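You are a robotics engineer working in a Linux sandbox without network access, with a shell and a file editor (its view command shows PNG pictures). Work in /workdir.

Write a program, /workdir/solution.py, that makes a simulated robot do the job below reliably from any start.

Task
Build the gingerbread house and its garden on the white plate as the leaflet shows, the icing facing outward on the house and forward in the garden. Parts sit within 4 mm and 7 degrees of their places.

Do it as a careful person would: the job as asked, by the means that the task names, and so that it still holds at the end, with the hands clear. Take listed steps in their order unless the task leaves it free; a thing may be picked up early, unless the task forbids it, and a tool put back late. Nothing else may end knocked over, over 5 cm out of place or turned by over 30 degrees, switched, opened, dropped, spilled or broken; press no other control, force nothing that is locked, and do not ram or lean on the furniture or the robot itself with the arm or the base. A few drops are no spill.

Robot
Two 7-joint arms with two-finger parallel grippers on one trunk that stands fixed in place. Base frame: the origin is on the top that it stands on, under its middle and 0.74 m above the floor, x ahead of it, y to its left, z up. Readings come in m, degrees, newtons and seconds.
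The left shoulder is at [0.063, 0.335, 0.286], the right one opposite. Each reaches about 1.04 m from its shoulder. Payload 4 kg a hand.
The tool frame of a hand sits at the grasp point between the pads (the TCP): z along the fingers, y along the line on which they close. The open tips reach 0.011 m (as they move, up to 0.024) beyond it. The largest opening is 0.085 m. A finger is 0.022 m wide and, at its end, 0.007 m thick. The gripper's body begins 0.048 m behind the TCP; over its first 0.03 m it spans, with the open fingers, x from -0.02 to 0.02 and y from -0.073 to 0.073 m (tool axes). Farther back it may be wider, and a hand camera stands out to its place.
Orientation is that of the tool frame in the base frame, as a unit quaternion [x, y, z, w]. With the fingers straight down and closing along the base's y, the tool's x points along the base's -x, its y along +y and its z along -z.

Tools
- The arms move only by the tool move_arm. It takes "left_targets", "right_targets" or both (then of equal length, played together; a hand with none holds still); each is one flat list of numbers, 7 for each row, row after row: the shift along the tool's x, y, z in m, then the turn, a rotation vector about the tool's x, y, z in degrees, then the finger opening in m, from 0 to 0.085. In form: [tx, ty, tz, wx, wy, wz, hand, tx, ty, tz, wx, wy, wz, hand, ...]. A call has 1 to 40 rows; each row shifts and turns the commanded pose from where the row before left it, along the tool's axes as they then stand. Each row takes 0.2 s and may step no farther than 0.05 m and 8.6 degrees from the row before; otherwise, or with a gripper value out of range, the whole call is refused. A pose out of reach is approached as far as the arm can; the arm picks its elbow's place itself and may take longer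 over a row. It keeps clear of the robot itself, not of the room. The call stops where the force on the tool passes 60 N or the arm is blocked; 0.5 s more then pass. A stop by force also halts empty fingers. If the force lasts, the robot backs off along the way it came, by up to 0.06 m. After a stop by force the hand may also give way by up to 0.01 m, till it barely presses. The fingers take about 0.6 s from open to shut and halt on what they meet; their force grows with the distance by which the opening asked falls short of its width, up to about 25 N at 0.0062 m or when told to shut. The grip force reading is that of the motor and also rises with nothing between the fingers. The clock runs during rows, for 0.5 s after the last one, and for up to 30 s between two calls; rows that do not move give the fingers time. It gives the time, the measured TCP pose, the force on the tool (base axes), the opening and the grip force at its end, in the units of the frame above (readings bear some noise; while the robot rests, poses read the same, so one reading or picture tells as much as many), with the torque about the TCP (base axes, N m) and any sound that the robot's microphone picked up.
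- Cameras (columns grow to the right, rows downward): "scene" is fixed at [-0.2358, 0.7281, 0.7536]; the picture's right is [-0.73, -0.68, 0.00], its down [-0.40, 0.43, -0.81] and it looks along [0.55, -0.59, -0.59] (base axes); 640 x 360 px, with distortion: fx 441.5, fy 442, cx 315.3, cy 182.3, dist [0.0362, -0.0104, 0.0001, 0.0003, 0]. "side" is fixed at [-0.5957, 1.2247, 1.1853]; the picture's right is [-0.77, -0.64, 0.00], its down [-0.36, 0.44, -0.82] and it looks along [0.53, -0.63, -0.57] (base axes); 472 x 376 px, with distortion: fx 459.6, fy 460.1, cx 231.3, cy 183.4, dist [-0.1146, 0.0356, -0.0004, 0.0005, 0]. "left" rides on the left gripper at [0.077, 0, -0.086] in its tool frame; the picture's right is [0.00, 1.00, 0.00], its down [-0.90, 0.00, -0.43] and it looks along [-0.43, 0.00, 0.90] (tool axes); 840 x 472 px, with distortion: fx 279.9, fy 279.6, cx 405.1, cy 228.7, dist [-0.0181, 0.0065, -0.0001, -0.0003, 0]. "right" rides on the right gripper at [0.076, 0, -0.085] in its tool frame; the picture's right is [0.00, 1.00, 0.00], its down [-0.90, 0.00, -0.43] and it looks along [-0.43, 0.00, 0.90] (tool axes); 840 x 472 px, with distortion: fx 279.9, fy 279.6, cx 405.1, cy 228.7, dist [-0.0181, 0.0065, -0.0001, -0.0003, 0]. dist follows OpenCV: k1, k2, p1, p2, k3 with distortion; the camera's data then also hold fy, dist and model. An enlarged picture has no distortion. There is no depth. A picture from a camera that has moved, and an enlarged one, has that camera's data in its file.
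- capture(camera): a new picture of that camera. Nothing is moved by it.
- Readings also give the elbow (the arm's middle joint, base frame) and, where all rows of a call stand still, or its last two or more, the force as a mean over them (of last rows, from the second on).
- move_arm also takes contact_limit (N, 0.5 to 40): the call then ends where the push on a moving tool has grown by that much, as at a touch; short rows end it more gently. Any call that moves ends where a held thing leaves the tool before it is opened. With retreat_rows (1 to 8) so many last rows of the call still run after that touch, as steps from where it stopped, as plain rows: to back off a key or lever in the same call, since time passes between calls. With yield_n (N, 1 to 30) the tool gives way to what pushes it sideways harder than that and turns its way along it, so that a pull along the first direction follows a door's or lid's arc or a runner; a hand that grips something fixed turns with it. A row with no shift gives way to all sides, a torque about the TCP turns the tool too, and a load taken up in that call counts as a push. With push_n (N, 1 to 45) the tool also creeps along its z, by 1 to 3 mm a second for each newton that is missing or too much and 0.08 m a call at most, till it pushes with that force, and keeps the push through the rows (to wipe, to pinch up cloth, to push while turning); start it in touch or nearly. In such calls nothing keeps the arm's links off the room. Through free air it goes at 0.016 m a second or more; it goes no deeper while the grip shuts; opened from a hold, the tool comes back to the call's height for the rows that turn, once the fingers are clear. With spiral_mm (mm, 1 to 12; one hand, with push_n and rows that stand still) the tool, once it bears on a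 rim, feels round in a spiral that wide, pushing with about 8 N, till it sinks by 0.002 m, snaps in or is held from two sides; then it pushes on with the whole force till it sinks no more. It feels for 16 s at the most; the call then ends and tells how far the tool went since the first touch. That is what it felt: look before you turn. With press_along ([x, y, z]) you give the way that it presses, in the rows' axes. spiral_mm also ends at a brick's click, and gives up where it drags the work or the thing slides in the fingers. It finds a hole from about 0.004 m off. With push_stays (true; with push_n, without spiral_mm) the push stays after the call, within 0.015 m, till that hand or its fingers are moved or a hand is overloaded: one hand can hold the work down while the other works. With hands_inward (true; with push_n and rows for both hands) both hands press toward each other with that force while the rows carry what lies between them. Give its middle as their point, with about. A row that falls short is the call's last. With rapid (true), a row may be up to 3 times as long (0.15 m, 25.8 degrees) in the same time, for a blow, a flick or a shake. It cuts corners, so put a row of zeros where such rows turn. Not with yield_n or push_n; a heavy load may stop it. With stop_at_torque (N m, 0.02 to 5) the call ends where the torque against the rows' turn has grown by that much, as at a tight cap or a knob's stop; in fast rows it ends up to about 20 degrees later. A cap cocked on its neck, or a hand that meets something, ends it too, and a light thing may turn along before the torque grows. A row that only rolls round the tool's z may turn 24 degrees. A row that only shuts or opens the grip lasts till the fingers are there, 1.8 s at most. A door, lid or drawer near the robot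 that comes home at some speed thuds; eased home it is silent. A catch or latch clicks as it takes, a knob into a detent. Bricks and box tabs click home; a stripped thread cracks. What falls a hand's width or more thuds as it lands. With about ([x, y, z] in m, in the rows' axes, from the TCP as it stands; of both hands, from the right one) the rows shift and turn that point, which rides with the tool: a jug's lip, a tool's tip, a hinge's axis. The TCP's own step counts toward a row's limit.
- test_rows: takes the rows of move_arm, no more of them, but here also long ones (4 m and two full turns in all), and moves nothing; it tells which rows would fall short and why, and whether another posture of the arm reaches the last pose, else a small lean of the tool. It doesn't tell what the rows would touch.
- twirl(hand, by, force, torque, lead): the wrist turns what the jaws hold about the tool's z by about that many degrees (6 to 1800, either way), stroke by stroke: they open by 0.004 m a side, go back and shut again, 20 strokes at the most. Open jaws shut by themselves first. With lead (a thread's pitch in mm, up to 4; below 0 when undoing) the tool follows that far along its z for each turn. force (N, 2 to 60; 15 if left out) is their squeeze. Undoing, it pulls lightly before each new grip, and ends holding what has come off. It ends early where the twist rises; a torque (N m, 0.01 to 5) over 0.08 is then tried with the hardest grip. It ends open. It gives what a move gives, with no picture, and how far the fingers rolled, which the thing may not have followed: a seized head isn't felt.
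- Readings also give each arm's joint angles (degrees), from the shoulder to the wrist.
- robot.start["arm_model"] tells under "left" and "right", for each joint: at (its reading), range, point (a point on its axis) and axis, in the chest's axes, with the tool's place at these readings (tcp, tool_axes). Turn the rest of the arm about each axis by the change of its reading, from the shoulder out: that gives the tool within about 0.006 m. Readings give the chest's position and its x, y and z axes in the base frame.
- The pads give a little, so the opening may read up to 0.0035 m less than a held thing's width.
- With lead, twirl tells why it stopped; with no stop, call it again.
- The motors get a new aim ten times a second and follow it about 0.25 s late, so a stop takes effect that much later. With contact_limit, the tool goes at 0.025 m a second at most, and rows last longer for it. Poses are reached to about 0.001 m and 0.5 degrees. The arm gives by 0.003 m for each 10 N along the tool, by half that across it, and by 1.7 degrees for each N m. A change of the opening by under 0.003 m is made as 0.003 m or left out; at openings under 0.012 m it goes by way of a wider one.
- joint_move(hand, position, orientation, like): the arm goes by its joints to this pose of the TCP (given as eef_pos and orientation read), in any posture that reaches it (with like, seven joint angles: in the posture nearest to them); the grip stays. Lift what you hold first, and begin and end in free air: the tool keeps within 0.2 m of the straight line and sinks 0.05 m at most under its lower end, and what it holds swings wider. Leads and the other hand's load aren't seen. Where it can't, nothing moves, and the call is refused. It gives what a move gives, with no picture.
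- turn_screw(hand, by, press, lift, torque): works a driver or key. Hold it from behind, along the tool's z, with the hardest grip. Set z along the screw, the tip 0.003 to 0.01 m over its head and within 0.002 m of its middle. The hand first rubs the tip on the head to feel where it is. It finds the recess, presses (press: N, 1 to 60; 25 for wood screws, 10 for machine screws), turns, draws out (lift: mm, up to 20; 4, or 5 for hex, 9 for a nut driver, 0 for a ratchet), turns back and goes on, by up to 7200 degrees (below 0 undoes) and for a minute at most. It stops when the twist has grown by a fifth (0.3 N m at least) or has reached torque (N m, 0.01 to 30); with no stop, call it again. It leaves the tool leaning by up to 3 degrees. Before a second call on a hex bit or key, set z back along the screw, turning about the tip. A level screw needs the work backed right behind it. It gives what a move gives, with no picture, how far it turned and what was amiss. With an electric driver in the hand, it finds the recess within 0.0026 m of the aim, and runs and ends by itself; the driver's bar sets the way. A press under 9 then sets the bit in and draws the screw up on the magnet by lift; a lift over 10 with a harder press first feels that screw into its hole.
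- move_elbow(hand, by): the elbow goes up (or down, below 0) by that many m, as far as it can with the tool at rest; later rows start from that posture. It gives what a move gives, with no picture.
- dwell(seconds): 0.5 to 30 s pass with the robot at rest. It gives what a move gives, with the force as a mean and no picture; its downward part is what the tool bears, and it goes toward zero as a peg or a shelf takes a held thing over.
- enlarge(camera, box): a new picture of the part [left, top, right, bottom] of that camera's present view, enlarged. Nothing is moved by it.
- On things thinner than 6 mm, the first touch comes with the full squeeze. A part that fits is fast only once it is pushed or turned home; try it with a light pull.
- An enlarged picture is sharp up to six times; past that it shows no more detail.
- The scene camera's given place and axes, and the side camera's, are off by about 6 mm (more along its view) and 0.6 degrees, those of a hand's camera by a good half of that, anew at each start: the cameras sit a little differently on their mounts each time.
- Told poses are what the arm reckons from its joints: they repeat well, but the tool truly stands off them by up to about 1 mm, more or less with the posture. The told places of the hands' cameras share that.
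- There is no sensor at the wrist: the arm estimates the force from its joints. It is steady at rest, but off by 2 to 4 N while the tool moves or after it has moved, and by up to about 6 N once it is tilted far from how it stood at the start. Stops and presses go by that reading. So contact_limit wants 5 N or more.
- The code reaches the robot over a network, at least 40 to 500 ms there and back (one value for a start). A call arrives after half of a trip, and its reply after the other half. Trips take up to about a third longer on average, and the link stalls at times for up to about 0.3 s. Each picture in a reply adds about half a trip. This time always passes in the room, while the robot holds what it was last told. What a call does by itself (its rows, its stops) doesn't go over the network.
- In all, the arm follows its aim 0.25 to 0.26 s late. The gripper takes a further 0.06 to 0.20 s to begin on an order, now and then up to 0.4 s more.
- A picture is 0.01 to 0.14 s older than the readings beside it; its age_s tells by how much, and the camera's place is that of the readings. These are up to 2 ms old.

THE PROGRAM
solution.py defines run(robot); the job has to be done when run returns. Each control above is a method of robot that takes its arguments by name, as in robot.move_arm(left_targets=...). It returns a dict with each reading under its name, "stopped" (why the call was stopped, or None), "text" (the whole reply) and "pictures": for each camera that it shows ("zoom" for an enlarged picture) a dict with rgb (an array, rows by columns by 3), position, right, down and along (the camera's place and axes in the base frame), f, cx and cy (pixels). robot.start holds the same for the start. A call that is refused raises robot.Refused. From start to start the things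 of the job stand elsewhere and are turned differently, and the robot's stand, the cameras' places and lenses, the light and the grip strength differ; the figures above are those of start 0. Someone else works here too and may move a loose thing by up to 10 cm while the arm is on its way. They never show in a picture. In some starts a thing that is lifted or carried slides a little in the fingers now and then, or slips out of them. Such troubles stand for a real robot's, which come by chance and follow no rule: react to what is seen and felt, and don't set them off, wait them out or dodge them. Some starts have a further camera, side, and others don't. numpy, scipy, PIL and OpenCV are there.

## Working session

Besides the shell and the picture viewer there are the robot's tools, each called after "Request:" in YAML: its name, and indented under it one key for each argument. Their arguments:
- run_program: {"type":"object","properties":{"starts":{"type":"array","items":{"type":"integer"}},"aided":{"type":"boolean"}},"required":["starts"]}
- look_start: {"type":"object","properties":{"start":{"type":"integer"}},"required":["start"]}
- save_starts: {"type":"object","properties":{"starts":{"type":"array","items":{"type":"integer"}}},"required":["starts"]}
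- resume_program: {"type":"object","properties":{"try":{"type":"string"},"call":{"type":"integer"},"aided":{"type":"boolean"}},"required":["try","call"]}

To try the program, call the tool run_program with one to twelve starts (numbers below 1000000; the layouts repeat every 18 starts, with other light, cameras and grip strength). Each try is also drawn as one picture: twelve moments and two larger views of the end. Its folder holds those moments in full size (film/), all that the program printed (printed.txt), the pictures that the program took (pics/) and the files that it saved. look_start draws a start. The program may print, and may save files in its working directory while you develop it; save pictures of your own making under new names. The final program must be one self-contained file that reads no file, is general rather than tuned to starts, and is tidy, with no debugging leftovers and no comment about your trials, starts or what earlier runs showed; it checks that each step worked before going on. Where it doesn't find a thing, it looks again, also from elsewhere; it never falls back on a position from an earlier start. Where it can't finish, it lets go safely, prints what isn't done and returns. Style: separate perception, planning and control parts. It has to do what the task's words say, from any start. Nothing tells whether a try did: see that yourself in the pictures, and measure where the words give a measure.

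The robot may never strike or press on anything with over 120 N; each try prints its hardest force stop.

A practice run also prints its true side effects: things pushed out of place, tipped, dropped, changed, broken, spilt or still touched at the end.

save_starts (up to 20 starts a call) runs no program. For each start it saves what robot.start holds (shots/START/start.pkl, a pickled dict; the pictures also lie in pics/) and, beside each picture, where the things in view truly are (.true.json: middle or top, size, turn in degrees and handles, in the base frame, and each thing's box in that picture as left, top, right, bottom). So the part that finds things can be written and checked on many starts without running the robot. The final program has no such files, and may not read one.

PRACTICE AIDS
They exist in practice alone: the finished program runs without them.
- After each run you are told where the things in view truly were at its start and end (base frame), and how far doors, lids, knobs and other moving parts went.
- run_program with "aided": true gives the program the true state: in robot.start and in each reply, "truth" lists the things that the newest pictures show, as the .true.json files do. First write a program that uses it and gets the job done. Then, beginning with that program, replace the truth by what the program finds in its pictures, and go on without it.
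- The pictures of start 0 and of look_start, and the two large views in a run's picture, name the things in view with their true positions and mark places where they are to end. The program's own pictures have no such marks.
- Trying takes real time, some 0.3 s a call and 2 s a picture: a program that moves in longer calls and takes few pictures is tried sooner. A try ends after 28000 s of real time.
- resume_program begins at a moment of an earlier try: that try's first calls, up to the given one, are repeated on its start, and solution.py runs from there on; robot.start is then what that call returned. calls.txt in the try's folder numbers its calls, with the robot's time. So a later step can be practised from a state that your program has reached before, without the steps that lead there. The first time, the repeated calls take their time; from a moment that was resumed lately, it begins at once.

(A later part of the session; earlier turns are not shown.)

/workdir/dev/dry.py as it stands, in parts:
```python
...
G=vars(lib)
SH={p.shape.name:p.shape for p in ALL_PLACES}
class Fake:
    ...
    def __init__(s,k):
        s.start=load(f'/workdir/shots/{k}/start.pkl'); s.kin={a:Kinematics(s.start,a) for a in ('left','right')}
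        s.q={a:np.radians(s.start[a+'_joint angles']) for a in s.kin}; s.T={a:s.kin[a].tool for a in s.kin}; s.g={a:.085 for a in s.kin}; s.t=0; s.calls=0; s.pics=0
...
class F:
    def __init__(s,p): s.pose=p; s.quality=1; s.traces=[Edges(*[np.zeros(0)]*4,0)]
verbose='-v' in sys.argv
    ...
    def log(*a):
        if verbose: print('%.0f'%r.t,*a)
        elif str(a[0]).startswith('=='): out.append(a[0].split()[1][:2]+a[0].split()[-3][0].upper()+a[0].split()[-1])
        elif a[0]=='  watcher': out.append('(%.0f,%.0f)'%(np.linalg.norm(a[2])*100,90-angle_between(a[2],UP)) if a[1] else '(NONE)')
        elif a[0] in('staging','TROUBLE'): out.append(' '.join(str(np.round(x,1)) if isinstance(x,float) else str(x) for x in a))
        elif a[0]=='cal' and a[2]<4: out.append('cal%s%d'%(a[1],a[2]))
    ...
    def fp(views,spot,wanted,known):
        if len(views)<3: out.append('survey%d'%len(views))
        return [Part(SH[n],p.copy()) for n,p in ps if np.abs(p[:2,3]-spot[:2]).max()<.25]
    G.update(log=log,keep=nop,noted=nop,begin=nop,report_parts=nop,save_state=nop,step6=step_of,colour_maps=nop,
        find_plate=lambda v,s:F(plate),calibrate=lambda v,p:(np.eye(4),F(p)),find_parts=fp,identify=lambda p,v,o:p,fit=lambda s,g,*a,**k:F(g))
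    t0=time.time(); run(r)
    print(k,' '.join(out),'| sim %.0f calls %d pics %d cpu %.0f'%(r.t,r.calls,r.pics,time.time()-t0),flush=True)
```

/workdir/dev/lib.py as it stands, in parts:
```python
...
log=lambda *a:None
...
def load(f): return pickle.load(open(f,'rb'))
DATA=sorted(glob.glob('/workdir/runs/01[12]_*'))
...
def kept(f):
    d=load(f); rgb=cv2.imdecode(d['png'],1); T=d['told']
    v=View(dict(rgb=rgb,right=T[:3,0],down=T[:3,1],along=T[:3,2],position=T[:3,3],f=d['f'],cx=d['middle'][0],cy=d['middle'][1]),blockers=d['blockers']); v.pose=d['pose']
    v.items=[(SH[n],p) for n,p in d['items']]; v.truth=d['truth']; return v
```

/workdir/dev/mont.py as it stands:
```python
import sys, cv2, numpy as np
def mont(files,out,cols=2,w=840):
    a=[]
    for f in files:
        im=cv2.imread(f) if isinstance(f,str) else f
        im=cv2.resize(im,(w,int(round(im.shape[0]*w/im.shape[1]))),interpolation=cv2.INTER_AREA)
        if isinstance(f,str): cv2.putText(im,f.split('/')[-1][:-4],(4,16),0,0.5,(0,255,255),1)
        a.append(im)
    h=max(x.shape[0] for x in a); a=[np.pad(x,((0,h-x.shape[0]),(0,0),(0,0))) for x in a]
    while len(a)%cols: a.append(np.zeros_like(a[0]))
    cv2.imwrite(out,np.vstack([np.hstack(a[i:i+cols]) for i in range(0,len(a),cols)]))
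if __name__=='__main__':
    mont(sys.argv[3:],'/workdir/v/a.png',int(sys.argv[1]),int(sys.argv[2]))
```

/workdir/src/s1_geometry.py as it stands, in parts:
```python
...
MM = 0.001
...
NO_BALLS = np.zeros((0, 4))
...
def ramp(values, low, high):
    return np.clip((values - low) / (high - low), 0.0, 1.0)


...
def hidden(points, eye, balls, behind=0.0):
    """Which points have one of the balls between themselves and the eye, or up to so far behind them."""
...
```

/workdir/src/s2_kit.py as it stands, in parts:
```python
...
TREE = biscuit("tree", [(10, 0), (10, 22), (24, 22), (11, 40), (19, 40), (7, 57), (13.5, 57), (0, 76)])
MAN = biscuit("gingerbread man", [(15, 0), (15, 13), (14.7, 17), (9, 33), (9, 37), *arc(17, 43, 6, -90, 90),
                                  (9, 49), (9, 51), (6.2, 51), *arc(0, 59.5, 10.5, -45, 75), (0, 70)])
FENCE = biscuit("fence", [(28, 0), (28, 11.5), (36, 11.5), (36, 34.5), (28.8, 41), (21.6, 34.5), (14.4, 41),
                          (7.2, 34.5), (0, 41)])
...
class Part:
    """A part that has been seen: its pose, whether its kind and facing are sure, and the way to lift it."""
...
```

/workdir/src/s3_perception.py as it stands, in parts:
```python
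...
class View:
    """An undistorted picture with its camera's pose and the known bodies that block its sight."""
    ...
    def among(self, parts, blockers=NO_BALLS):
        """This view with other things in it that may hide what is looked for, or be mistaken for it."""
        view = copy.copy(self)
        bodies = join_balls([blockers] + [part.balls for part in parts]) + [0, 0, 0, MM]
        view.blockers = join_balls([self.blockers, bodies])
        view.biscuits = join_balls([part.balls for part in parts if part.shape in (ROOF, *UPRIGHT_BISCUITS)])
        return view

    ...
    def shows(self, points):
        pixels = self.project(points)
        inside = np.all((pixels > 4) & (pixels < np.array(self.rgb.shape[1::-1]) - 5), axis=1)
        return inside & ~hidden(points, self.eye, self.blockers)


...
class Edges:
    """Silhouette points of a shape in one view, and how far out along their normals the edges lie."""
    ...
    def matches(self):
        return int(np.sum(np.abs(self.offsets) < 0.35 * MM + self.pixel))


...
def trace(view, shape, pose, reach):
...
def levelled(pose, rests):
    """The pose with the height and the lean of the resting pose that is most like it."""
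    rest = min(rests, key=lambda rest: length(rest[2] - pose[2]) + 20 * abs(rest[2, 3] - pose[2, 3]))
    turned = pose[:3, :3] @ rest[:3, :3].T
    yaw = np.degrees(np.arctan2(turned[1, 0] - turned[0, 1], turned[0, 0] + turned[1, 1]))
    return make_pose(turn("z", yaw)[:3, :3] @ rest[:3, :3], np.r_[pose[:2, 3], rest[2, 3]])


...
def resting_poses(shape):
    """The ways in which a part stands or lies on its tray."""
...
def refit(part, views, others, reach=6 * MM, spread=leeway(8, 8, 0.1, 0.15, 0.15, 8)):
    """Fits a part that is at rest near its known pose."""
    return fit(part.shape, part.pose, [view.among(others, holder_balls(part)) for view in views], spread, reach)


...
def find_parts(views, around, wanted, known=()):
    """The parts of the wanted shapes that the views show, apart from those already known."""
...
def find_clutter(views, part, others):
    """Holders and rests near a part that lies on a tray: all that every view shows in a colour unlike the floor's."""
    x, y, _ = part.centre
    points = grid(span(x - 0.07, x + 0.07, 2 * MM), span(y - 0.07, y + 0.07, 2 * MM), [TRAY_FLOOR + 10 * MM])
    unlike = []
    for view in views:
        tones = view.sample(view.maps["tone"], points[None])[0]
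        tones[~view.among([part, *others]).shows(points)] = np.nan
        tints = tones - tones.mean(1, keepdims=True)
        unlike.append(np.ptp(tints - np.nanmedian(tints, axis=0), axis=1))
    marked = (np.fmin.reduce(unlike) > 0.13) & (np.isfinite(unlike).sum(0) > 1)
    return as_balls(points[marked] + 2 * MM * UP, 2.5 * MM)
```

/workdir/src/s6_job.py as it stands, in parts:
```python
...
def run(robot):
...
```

View /workdir/v/a.png

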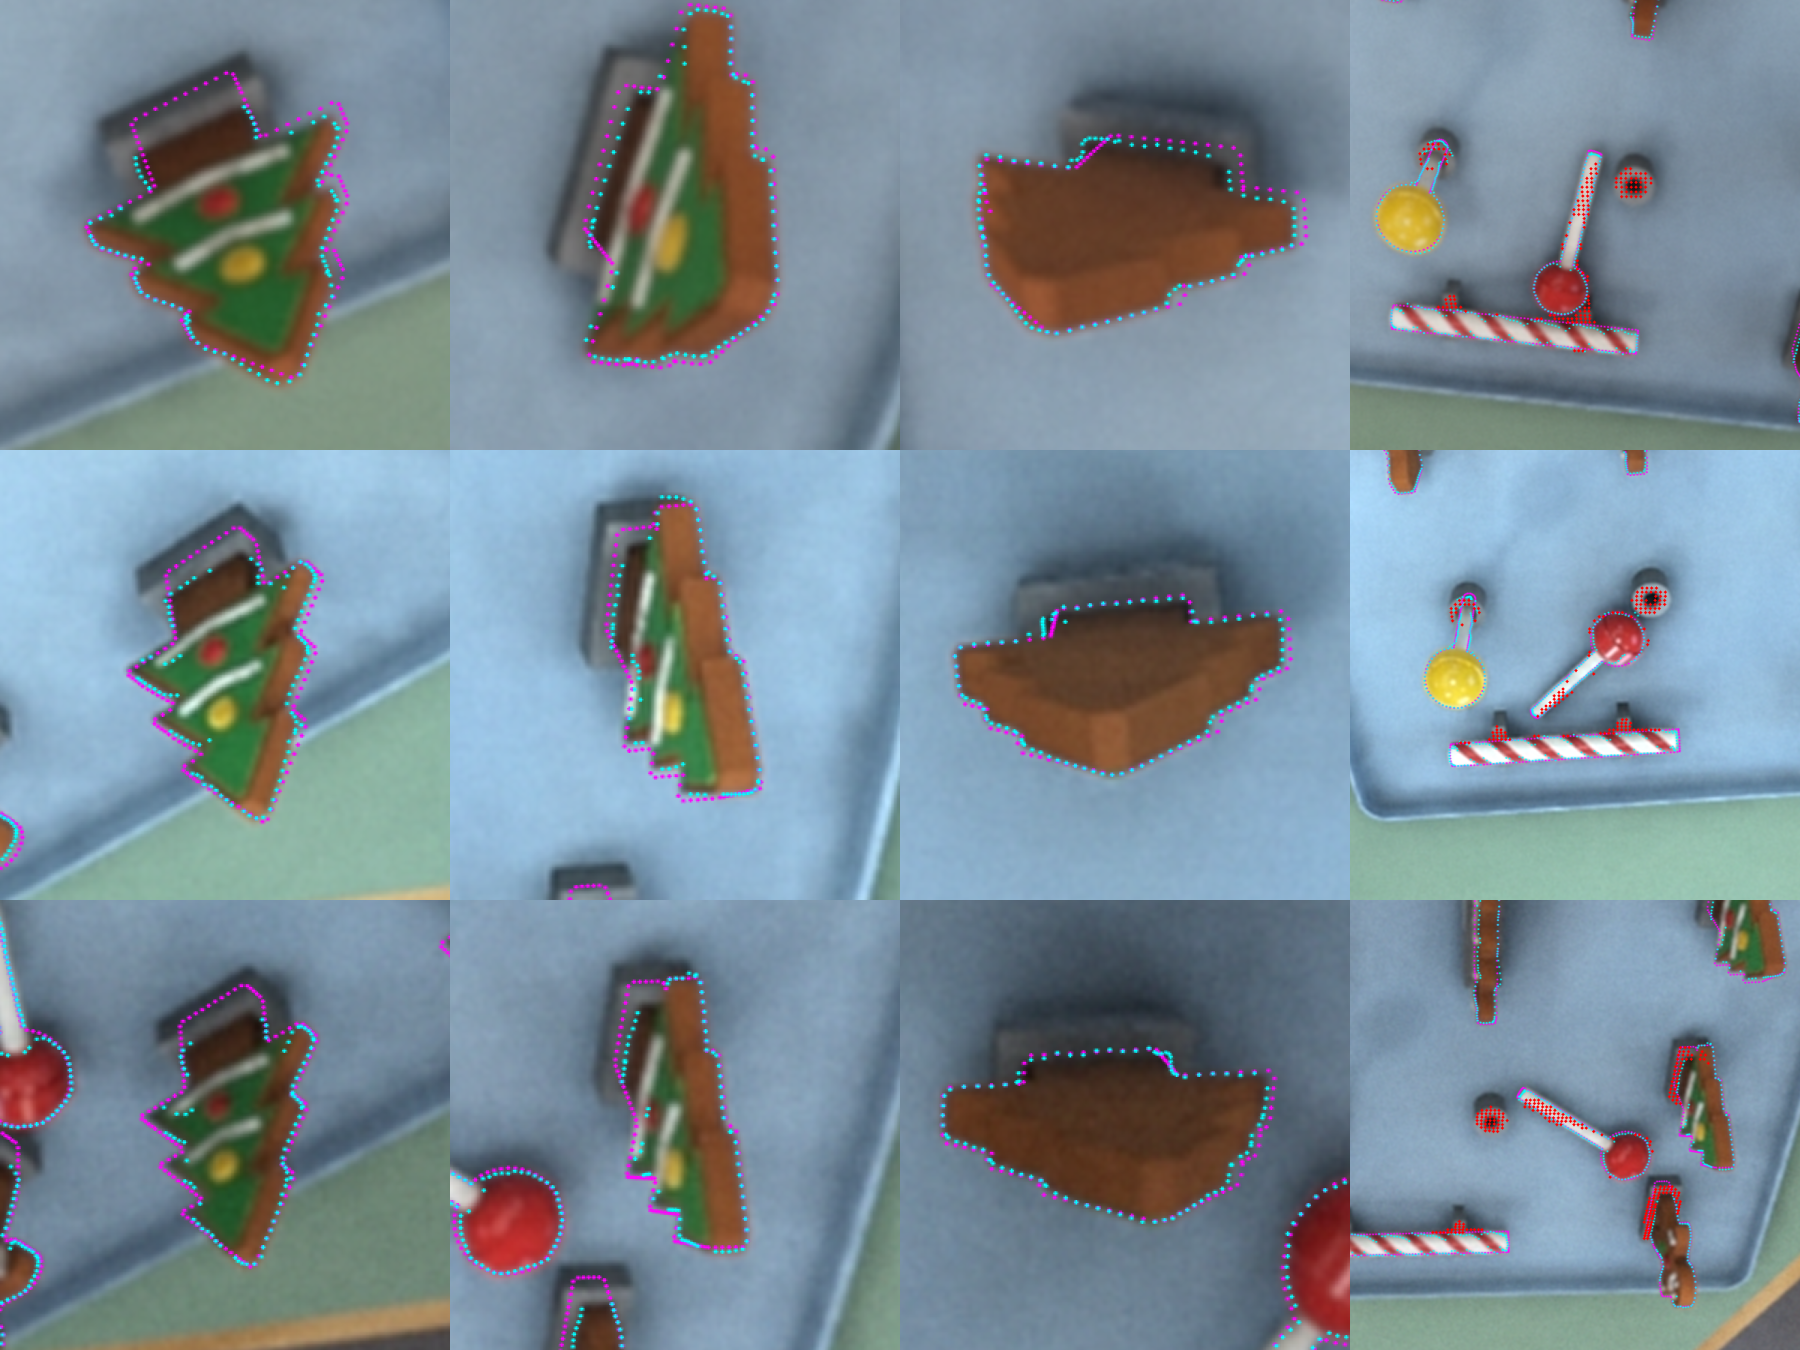

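```bash
cd /workdir/dev && python3 - <<'EOF'
p='/workdir/src/s3_perception.py'; s=open(p).read()
def rep(a,b):
    global s
    assert s.count(a)==1,(s.count(a),a)
    s=s.replace(a,b)
rep('''        tones[~view.among([part, *others]).shows(points)] = np.nan
''','''        tones[~view.among(others).shows(points) | hidden(points, view.eye, own, behind=0.03)] = np.nan
''')
rep('''    unlike = []
    for view in views:
        tones''','''    own, unlike = part.balls + [0, 0, 0, 2 * MM], []
    for view in views:
        tones''')
open(p,'w').write(s)
EOF
cat > p.py <<'EOF'
from lib import *
import lib
cal=load('cal.pkl')
cm=colour_maps
def variant(lo,hi):
    def f(rgb):
        m=cm(rgb)
        smooth = cv2.GaussianBlur(rgb, (0, 0), 0.8)
        red, green, blue = np.moveaxis(np.log(np.maximum(smooth - 0.6 * np.percentile(smooth, 0.3), 0) + 6), 2, 0)
        a, b = red - green, green - blue
        if lo: m['biscuit']=np.maximum(m['biscuit'],ramp(b,lo,hi)*ramp(a,.4,.25))
        return m
    return f
V=[variant(0,0),variant(.38,.55),variant(.3,.45)]
tot=[]
for d in DATA[::2]:
    vs=[View(load(f'{d}/sur_right{i}.pkl')['pic'],cal[d,'right'][0]) for i in range(3)]
    parts=find_parts(vs,(.31,-.35),[TREE,MAN,FENCE]); row=[]
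    for f in V:
        for v in vs: v.maps=f(v.rgb)
        row.append([min(refit(p,vs,[x for x in parts if x is not p],.002).quality for p in parts if p.shape is s) for s in (TREE,MAN,FENCE)])
    print(d[-7:],np.ravel(row))
for f in sorted(glob.glob('../runs/014_start2/k*_p*.pkl')):
    v=kept(f)
    for s,p in v.items:
        if s is TREE:
            r=[]
            for g in V:
                v.maps=g(v.rgb); e=trace(v,s,p,.0008); r.append(e.matches()/e.expected)
            print(f[-12:],np.array(r),end=' | ')
EOF
python3 p.py
```

```text
start18 [0.75 0.91 0.95 0.79 0.9  0.95 0.8  0.9  0.95]
start20 [0.73 0.93 0.87 0.76 0.94 0.87 0.77 0.94 0.87]
start23 [0.71 0.91 0.81 0.74 0.93 0.81 0.74 0.93 0.81]
start25 [0.76 0.82 0.94 0.79 0.83 0.94 0.78 0.83 0.94]
_start3 [0.6  0.76 0.84 0.68 0.78 0.84 0.69 0.78 0.84]
start28 [0.82 0.89 0.94 0.83 0.89 0.94 0.84 0.89 0.94]
start30 [0.77 0.94 0.88 0.83 0.95 0.88 0.84 0.95 0.88]
start32 [0.75 0.85 0.95 0.76 0.85 0.95 0.79 0.85 0.95]
start34 [0.7  0.85 0.88 0.75 0.88 0.88 0.76 0.88 0.88]
100_pick.pkl [0.81 0.83 0.83] | 101_pick.pkl [0.98 0.96 0.96] | k102_put.pkl [0.58 0.42 0.41] | k103_put.pkl [0.89 0.89 0.89] | k104_put.pkl [0.6  0.58 0.58] | k105_put.pkl [0.94 0.94 0.94] | k106_put.pkl [0.72 0.6  0.6 ] | k107_put.pkl [0.91 0.91 0.91] | k108_put.pkl [0.71 0.71 0.69] | k109_put.pkl [0.71 0.71 0.71] | k110_put.pkl [0.71 0.55 0.55] | k111_put.pkl [0.62 0.62 0.62] | 112_pick.pkl [0.77 0.75 0.75] | 113_pick.pkl [0.75 0.74 0.74] | k114_put.pkl [0.58 0.45 0.4 ] | k115_put.pkl [0.87 0.87 0.87] | k116_put.pkl [0.7  0.67 0.67] | k117_put.pkl [0.89 0.89 0.89] | k118_put.pkl [0.85 0.83 0.83] | k119_put.pkl [0.67 0.67 0.67] | k120_put.pkl [0.74 0.71 0.71] | k121_put.pkl [0.7 0.7 0.7] | k122_put.pkl [0.62 0.6  0.59] | k123_put.pkl [0.73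 0.73 0.73] | k124_put.pkl [0.84 0.84 0.84] | k125_put.pkl [0.6 0.6 0.6] | k126_put.pkl [0.93 0.91 0.91] | k127_put.pkl [0.54 0.54 0.54] | 
```

```bash
cd /workdir && python3 dev/mont.py 2 840 runs/014_start2/k102_put.jpg runs/014_start2/k106_put.jpg runs/014_start2/k107_put.jpg runs/014_start2/k127_put.jpg runs/014_start2/k134_put.jpg runs/014_start2/k135_put.jpg
```

```text
(no output)
```

View /workdir/v/a.png

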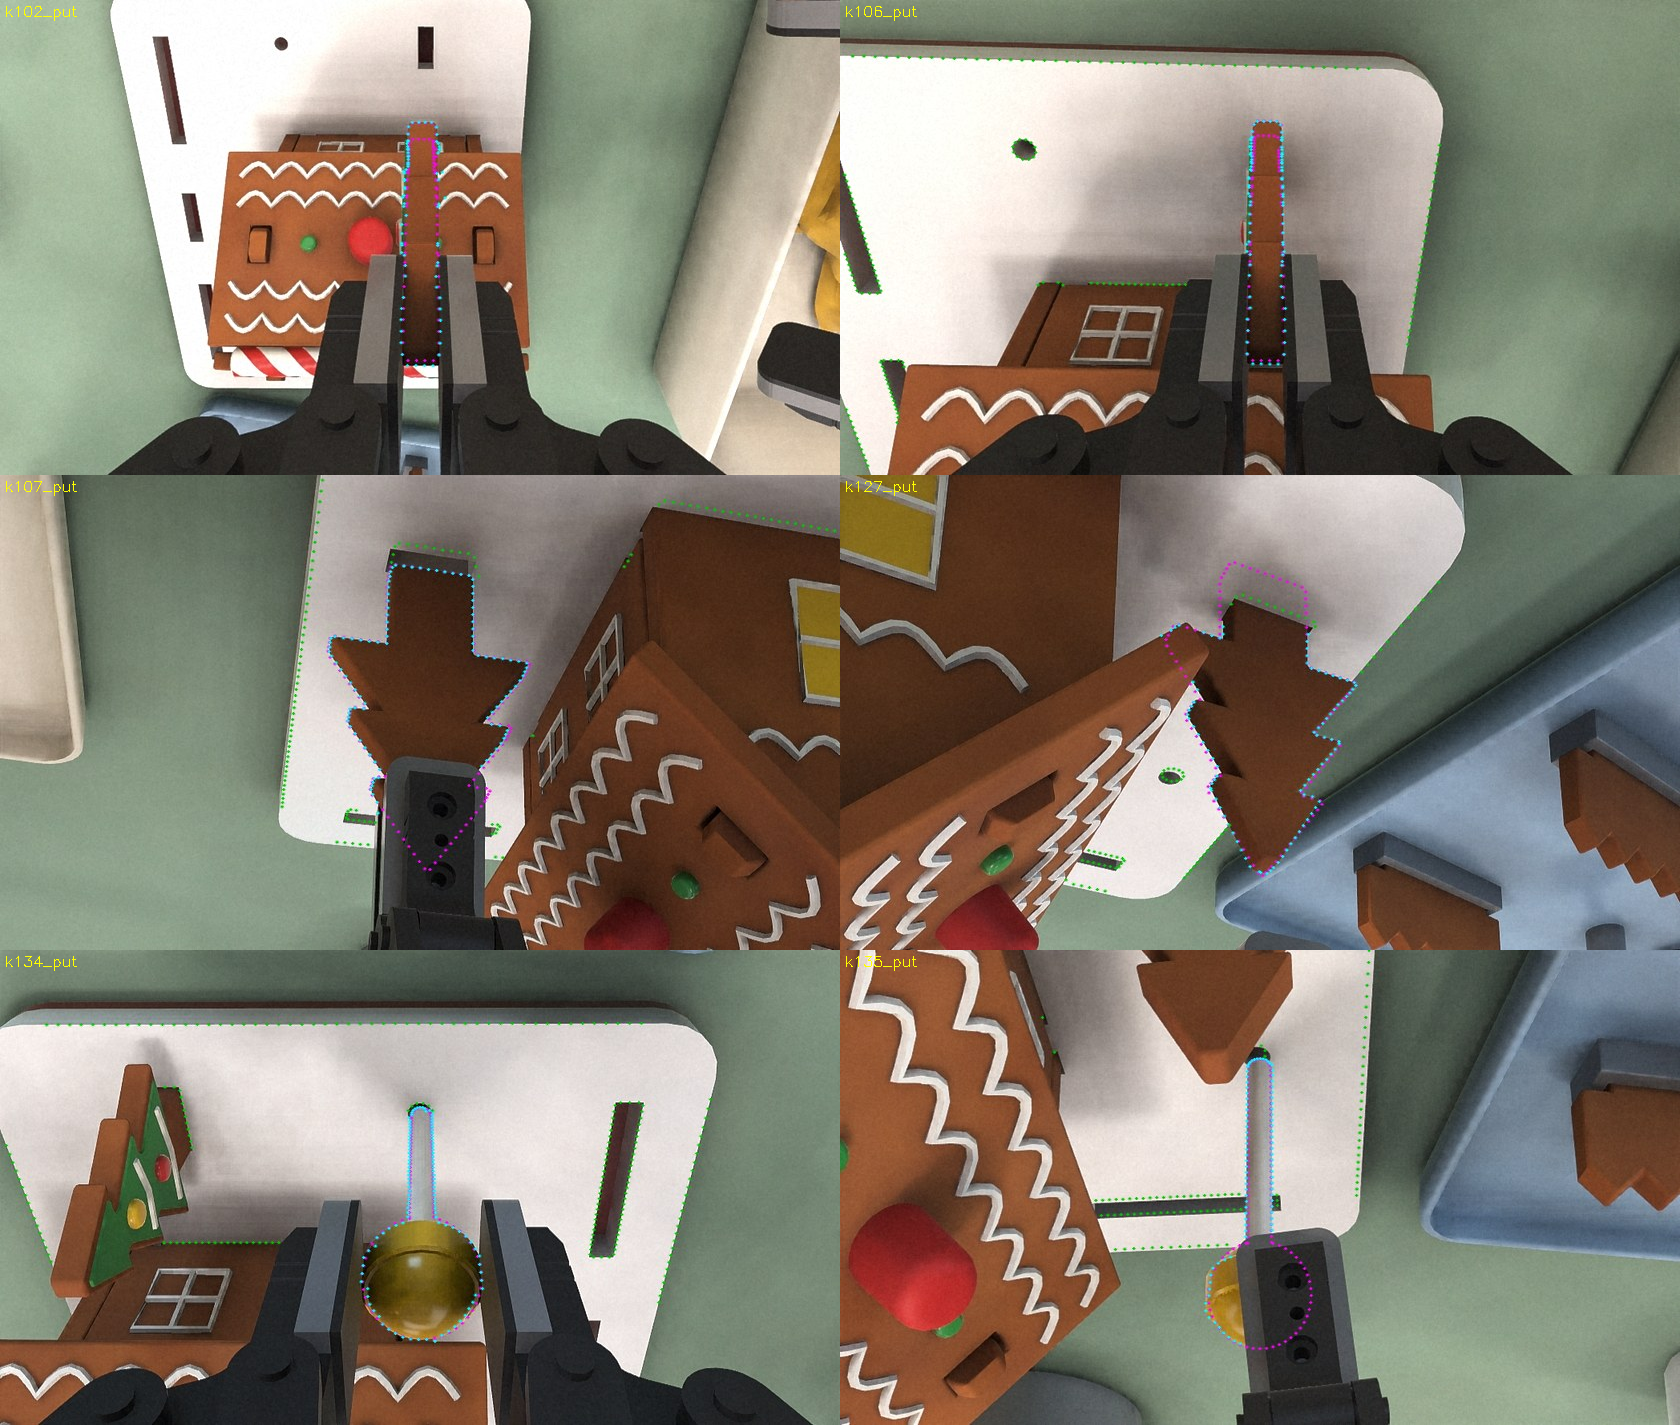

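```bash
cd /workdir/dev && python3 - <<'EOF'
s=open('dry.py').read()
s=s.replace("def __init__(s,p): s.pose=p; s.quality=1; s.traces=[Edges(*[np.zeros(0)]*4,0)]","def __init__(s,p): s.pose=p; s.quality=1; s.in_sight=100; s.traces=[Edges(*[np.zeros(0)]*4,0)]")
s=s.replace("return [Part(SH[n],p.copy()) for n,p in ps if np.abs(p[:2,3]-spot[:2]).max()<.25]","got=[(n,p) for n,p in ps if np.abs(p[:2,3]-spot[:2]).max()<.25]\n        ps[:]=[x for x in ps if not any(x is g or x[1] is g[1] for g in got)]\n        return [Part(SH[n],levelled(p,resting_poses(SH[n]))) for n,p in got]")
s=s.replace("find_plate=lambda v,s:F(plate)","restore=nop,give_up=lambda s:True,find_clutter=lambda *a:NO_BALLS,find_plate=lambda v,s,b:F(plate)")
s=s.replace("elif a[0] in('staging','TROUBLE')","elif a[0] in('staging','TROUBLE','REOPEN','END')")
s=s.replace("    t0=time.time(); run(r)","    G['print']=nop; t0=time.time(); run(r)")
open('dry.py','w').write(s)
EOF
(python3 dry.py 0 1 2 3 4 5 6 7 8 > /tmp/a.txt 2>&1 & python3 dry.py 9 10 11 12 13 14 15 16 17 > /tmp/b.txt 2>&1; wait); cat /tmp/a.txt /tmp/b.txt | sed 's/([0-9]*,[0-9]*) //g'
```

```text
0 wiL1.2 siR3.5 TROUBLE no way was found to bring the side wall to its place END ['side wall', 'door gable', 'roof', 'roof', 'candy stick', 'tree', 'tree', 'yellow lollipop', 'red lollipop', 'fence', 'fence', 'gingerbread man'] | sim 243 calls 95 pics 39 cpu 3
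1 wiL1.3 siR1.5 siR3.2 doL0.2 roR4.1 roR4.5 caR2.2 trR1.4 trR2.5 yeL1.0 reL9.9 feL3.0 feL3.2 giR1.0 END [] | sim 981 calls 463 pics 190 cpu 19
2 wiL1.2 siR1.7 siL3.7 doL0.3 roR3.9 roR4.3 caL3.5 trR0.2 trR0.3 yeL0.3 reR10.6 feL2.7 feR3.0 giR1.4 END [] | sim 1003 calls 488 pics 190 cpu 19
3 wiL1.0 siR1.1 siL3.6 doL0.7 roR4.2 roR4.8 caR7.3 trR0.3 trR0.4 yeL0.9 staging 11.7 [10.33 10.59 11.18 11.42] reR11.7 feL2.9 feL3.0 giR1.3 END [] | sim 1004 calls 479 pics 190 cpu 59
4 wiL1.2 siR1.7 siL3.8 doL0.3 roR4.1 roR4.1 caR3.1 trR0.1 trR0.2 yeL1.2 reR9.0 feL2.7 feR3.3 giR1.1 END [] | sim 939 calls 469 pics 190 cpu 20
5 wiL1.2 siR1.7 siL3.8 doL0.3 roR4.1 roR4.3 caR3.3 trR0.2 trR1.1 yeL0.8 staging 100.0 [8.8  9.17 9.42 9.55] reL11.1 reL8.8 feL2.7 feR2.9 giR1.3 END [] | sim 1032 calls 503 pics 195 cpu 61
6 wiL0.9 siR1.8 siR3.2 doL0.6 roR4.2 roR4.3 caR2.8 trR0.2 trR0.2 yeL1.0 staging 12.7 [8.66 9.29 9.3  9.53] reR6.5 reL8.6 feL3.1 feL3.9 giR0.7 END [] | sim 1035 calls 503 pics 195 cpu 63
7 wiL1.2 siR3.9 siR5.6 doL0.3 roR4.1 roL4.9 caR3.4 trR1.9 trR1.9 yeL1.2 staging 13.9 [8.25 8.32 8.43 8.82] reR4.1 reR8.2 feL2.8 feL3.8 giR1.3 END [] | sim 1083 calls 507 pics 195 cpu 57
8 wiL1.1 siR1.2 siL3.6 doL0.4 roR4.4 roR4.7 caR3.1 trR0.5 trL0.6 yeL1.9 reR9.0 feL3.4 feL3.5 giR1.2 END [] | sim 995 calls 470 pics 190 cpu 17
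9 wiL1.2 siR1.7 siL3.8 doL0.3 roR4.1 roR4.1 caR3.1 trR0.1 trR0.2 yeL0.2 staging 12.8 [8.27 8.73 8.79 8.84] reR4.8 reR8.3 feL2.7 feR3.0 giR1.1 END [] | sim 1041 calls 507 pics 195 cpu 61
10 wiL1.0 siR3.8 siR5.8 doL0.5 roR3.9 roL4.9 caR3.3 trR2.1 trL3.3 yeL1.1 staging 100.0 [8.54 8.55 8.57 8.7 ] reL7.4 reR8.5 feL3.2 feL3.5 giR1.1 END [] | sim 1071 calls 515 pics 195 cpu 59
11 wiL1.1 siR3.8 siR5.8 doL0.4 roR3.9 roL4.9 caR3.0 trL3.2 trR3.4 yeL1.4 staging 14.5 [8.38 8.39 8.44 8.56] reR4.7 reR8.4 feL3.4 feL3.6 giR1.2 END [] | sim 1082 calls 509 pics 195 cpu 62
12 wiL1.3 siR1.7 siR3.6 doL0.2 roR3.9 roR4.3 caR2.2 trR0.4 trR1.2 yeL1.2 staging 17.5 [8.42 8.43 8.49 8.83] reR4.2 reR8.4 feL2.7 feL3.3 giR0.7 END [] | sim 1054 calls 502 pics 195 cpu 62
13 wiL1.0 siR2.9 siL11.6 doL0.7 roR3.9 roR4.7 caR3.5 trR1.9 trR2.9 yeL1.1 staging 13.4 [8.8  9.18 9.22 9.28] reR4.8 reL8.8 feL3.1 feL3.7 giR0.9 END [] | sim 1090 calls 510 pics 195 cpu 58
14 wiL1.2 siR1.7 siR3.5 doL0.3 roR3.9 roR4.7 caR2.9 trR0.2 trR0.2 yeL1.2 staging 12.9 [8.26 8.26 8.33 8.75] reR4.8 reR8.3 feL2.8 feL3.9 giR1.1 END [] | sim 1066 calls 502 pics 195 cpu 54
15 wiL0.9 siR0.8 siR2.8 doL0.6 roR4.1 roL4.6 caR2.2 trR2.0 trR2.0 yeR1.1 staging 20.3 [8.5  8.73 8.75 8.89] reR3.6 reL8.5 feL3.2 feR3.6 giR0.6 END [] | sim 1057 calls 496 pics 195 cpu 63
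16 wiL1.1 siR1.6 siL3.7 doL0.4 roR3.9 roR4.3 caR3.8 trR0.2 trR0.2 yeL0.3 staging 100.0 [8.2  8.22 8.75 8.85] reR5.3 reR8.2 feL2.7 feR3.1 giR1.4 END [] | sim 1037 calls 508 pics 195 cpu 58
17 wiL1.0 siR2.2 siL3.6 doL0.5 roR4.0 roR4.1 caR2.5 trR1.1 trR1.2 yeL0.3 staging 100.0 [10.62 10.67 10.8  10.92] reR5.3 reR10.6 feL2.8 feR2.9 giR1.6 END [] | sim 1065 calls 506 pics 195 cpu 57
```

```bash
cd /workdir && wc -l src/*.py dev/*.py && ls runs
```

```text
   124 src/s1_geometry.py
   268 src/s2_kit.py
   419 src/s3_perception.py
   467 src/s4_planning.py
   166 src/s5_control.py
   521 src/s6_job.py
    57 dev/ba.py
    33 dev/base.py
     9 dev/build.py
    61 dev/dbg.py
    44 dev/dry.py
    18 dev/e1.py
    31 dev/e10.py
    26 dev/e11.py
    11 dev/e2.py
    11 dev/e3.py
    18 dev/e4.py
    34 dev/e5.py
    28 dev/e6.py
    24 dev/e7.py
    50 dev/e8.py
    17 dev/e9.py
    81 dev/kin.py
    28 dev/lib.py
    10 dev/ls.py
    32 dev/meas.py
    13 dev/mont.py
    30 dev/p.py
    20 dev/res.py
    12 dev/t1.py
    26 dev/t2.py
    44 dev/t3.py
    16 dev/t4.py
    11 dev/tr.py
  2760 total
002_start11
003_start2
004_start2
005_start2
006_start2
007_start2
008_start2
008_start9
009_start2
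009_start21
009_start4
009_start9
010_start2
011_start18
011_start19
011_start20
011_start22
011_start23
011_start24
011_start25
011_start26
011_start3
012_start27
012_start28
012_start29
012_start30
012_start31
012_start32
012_start33
012_start34
012_start35
013_start2
013_start4
014_start2
014_start4
015_start2
```

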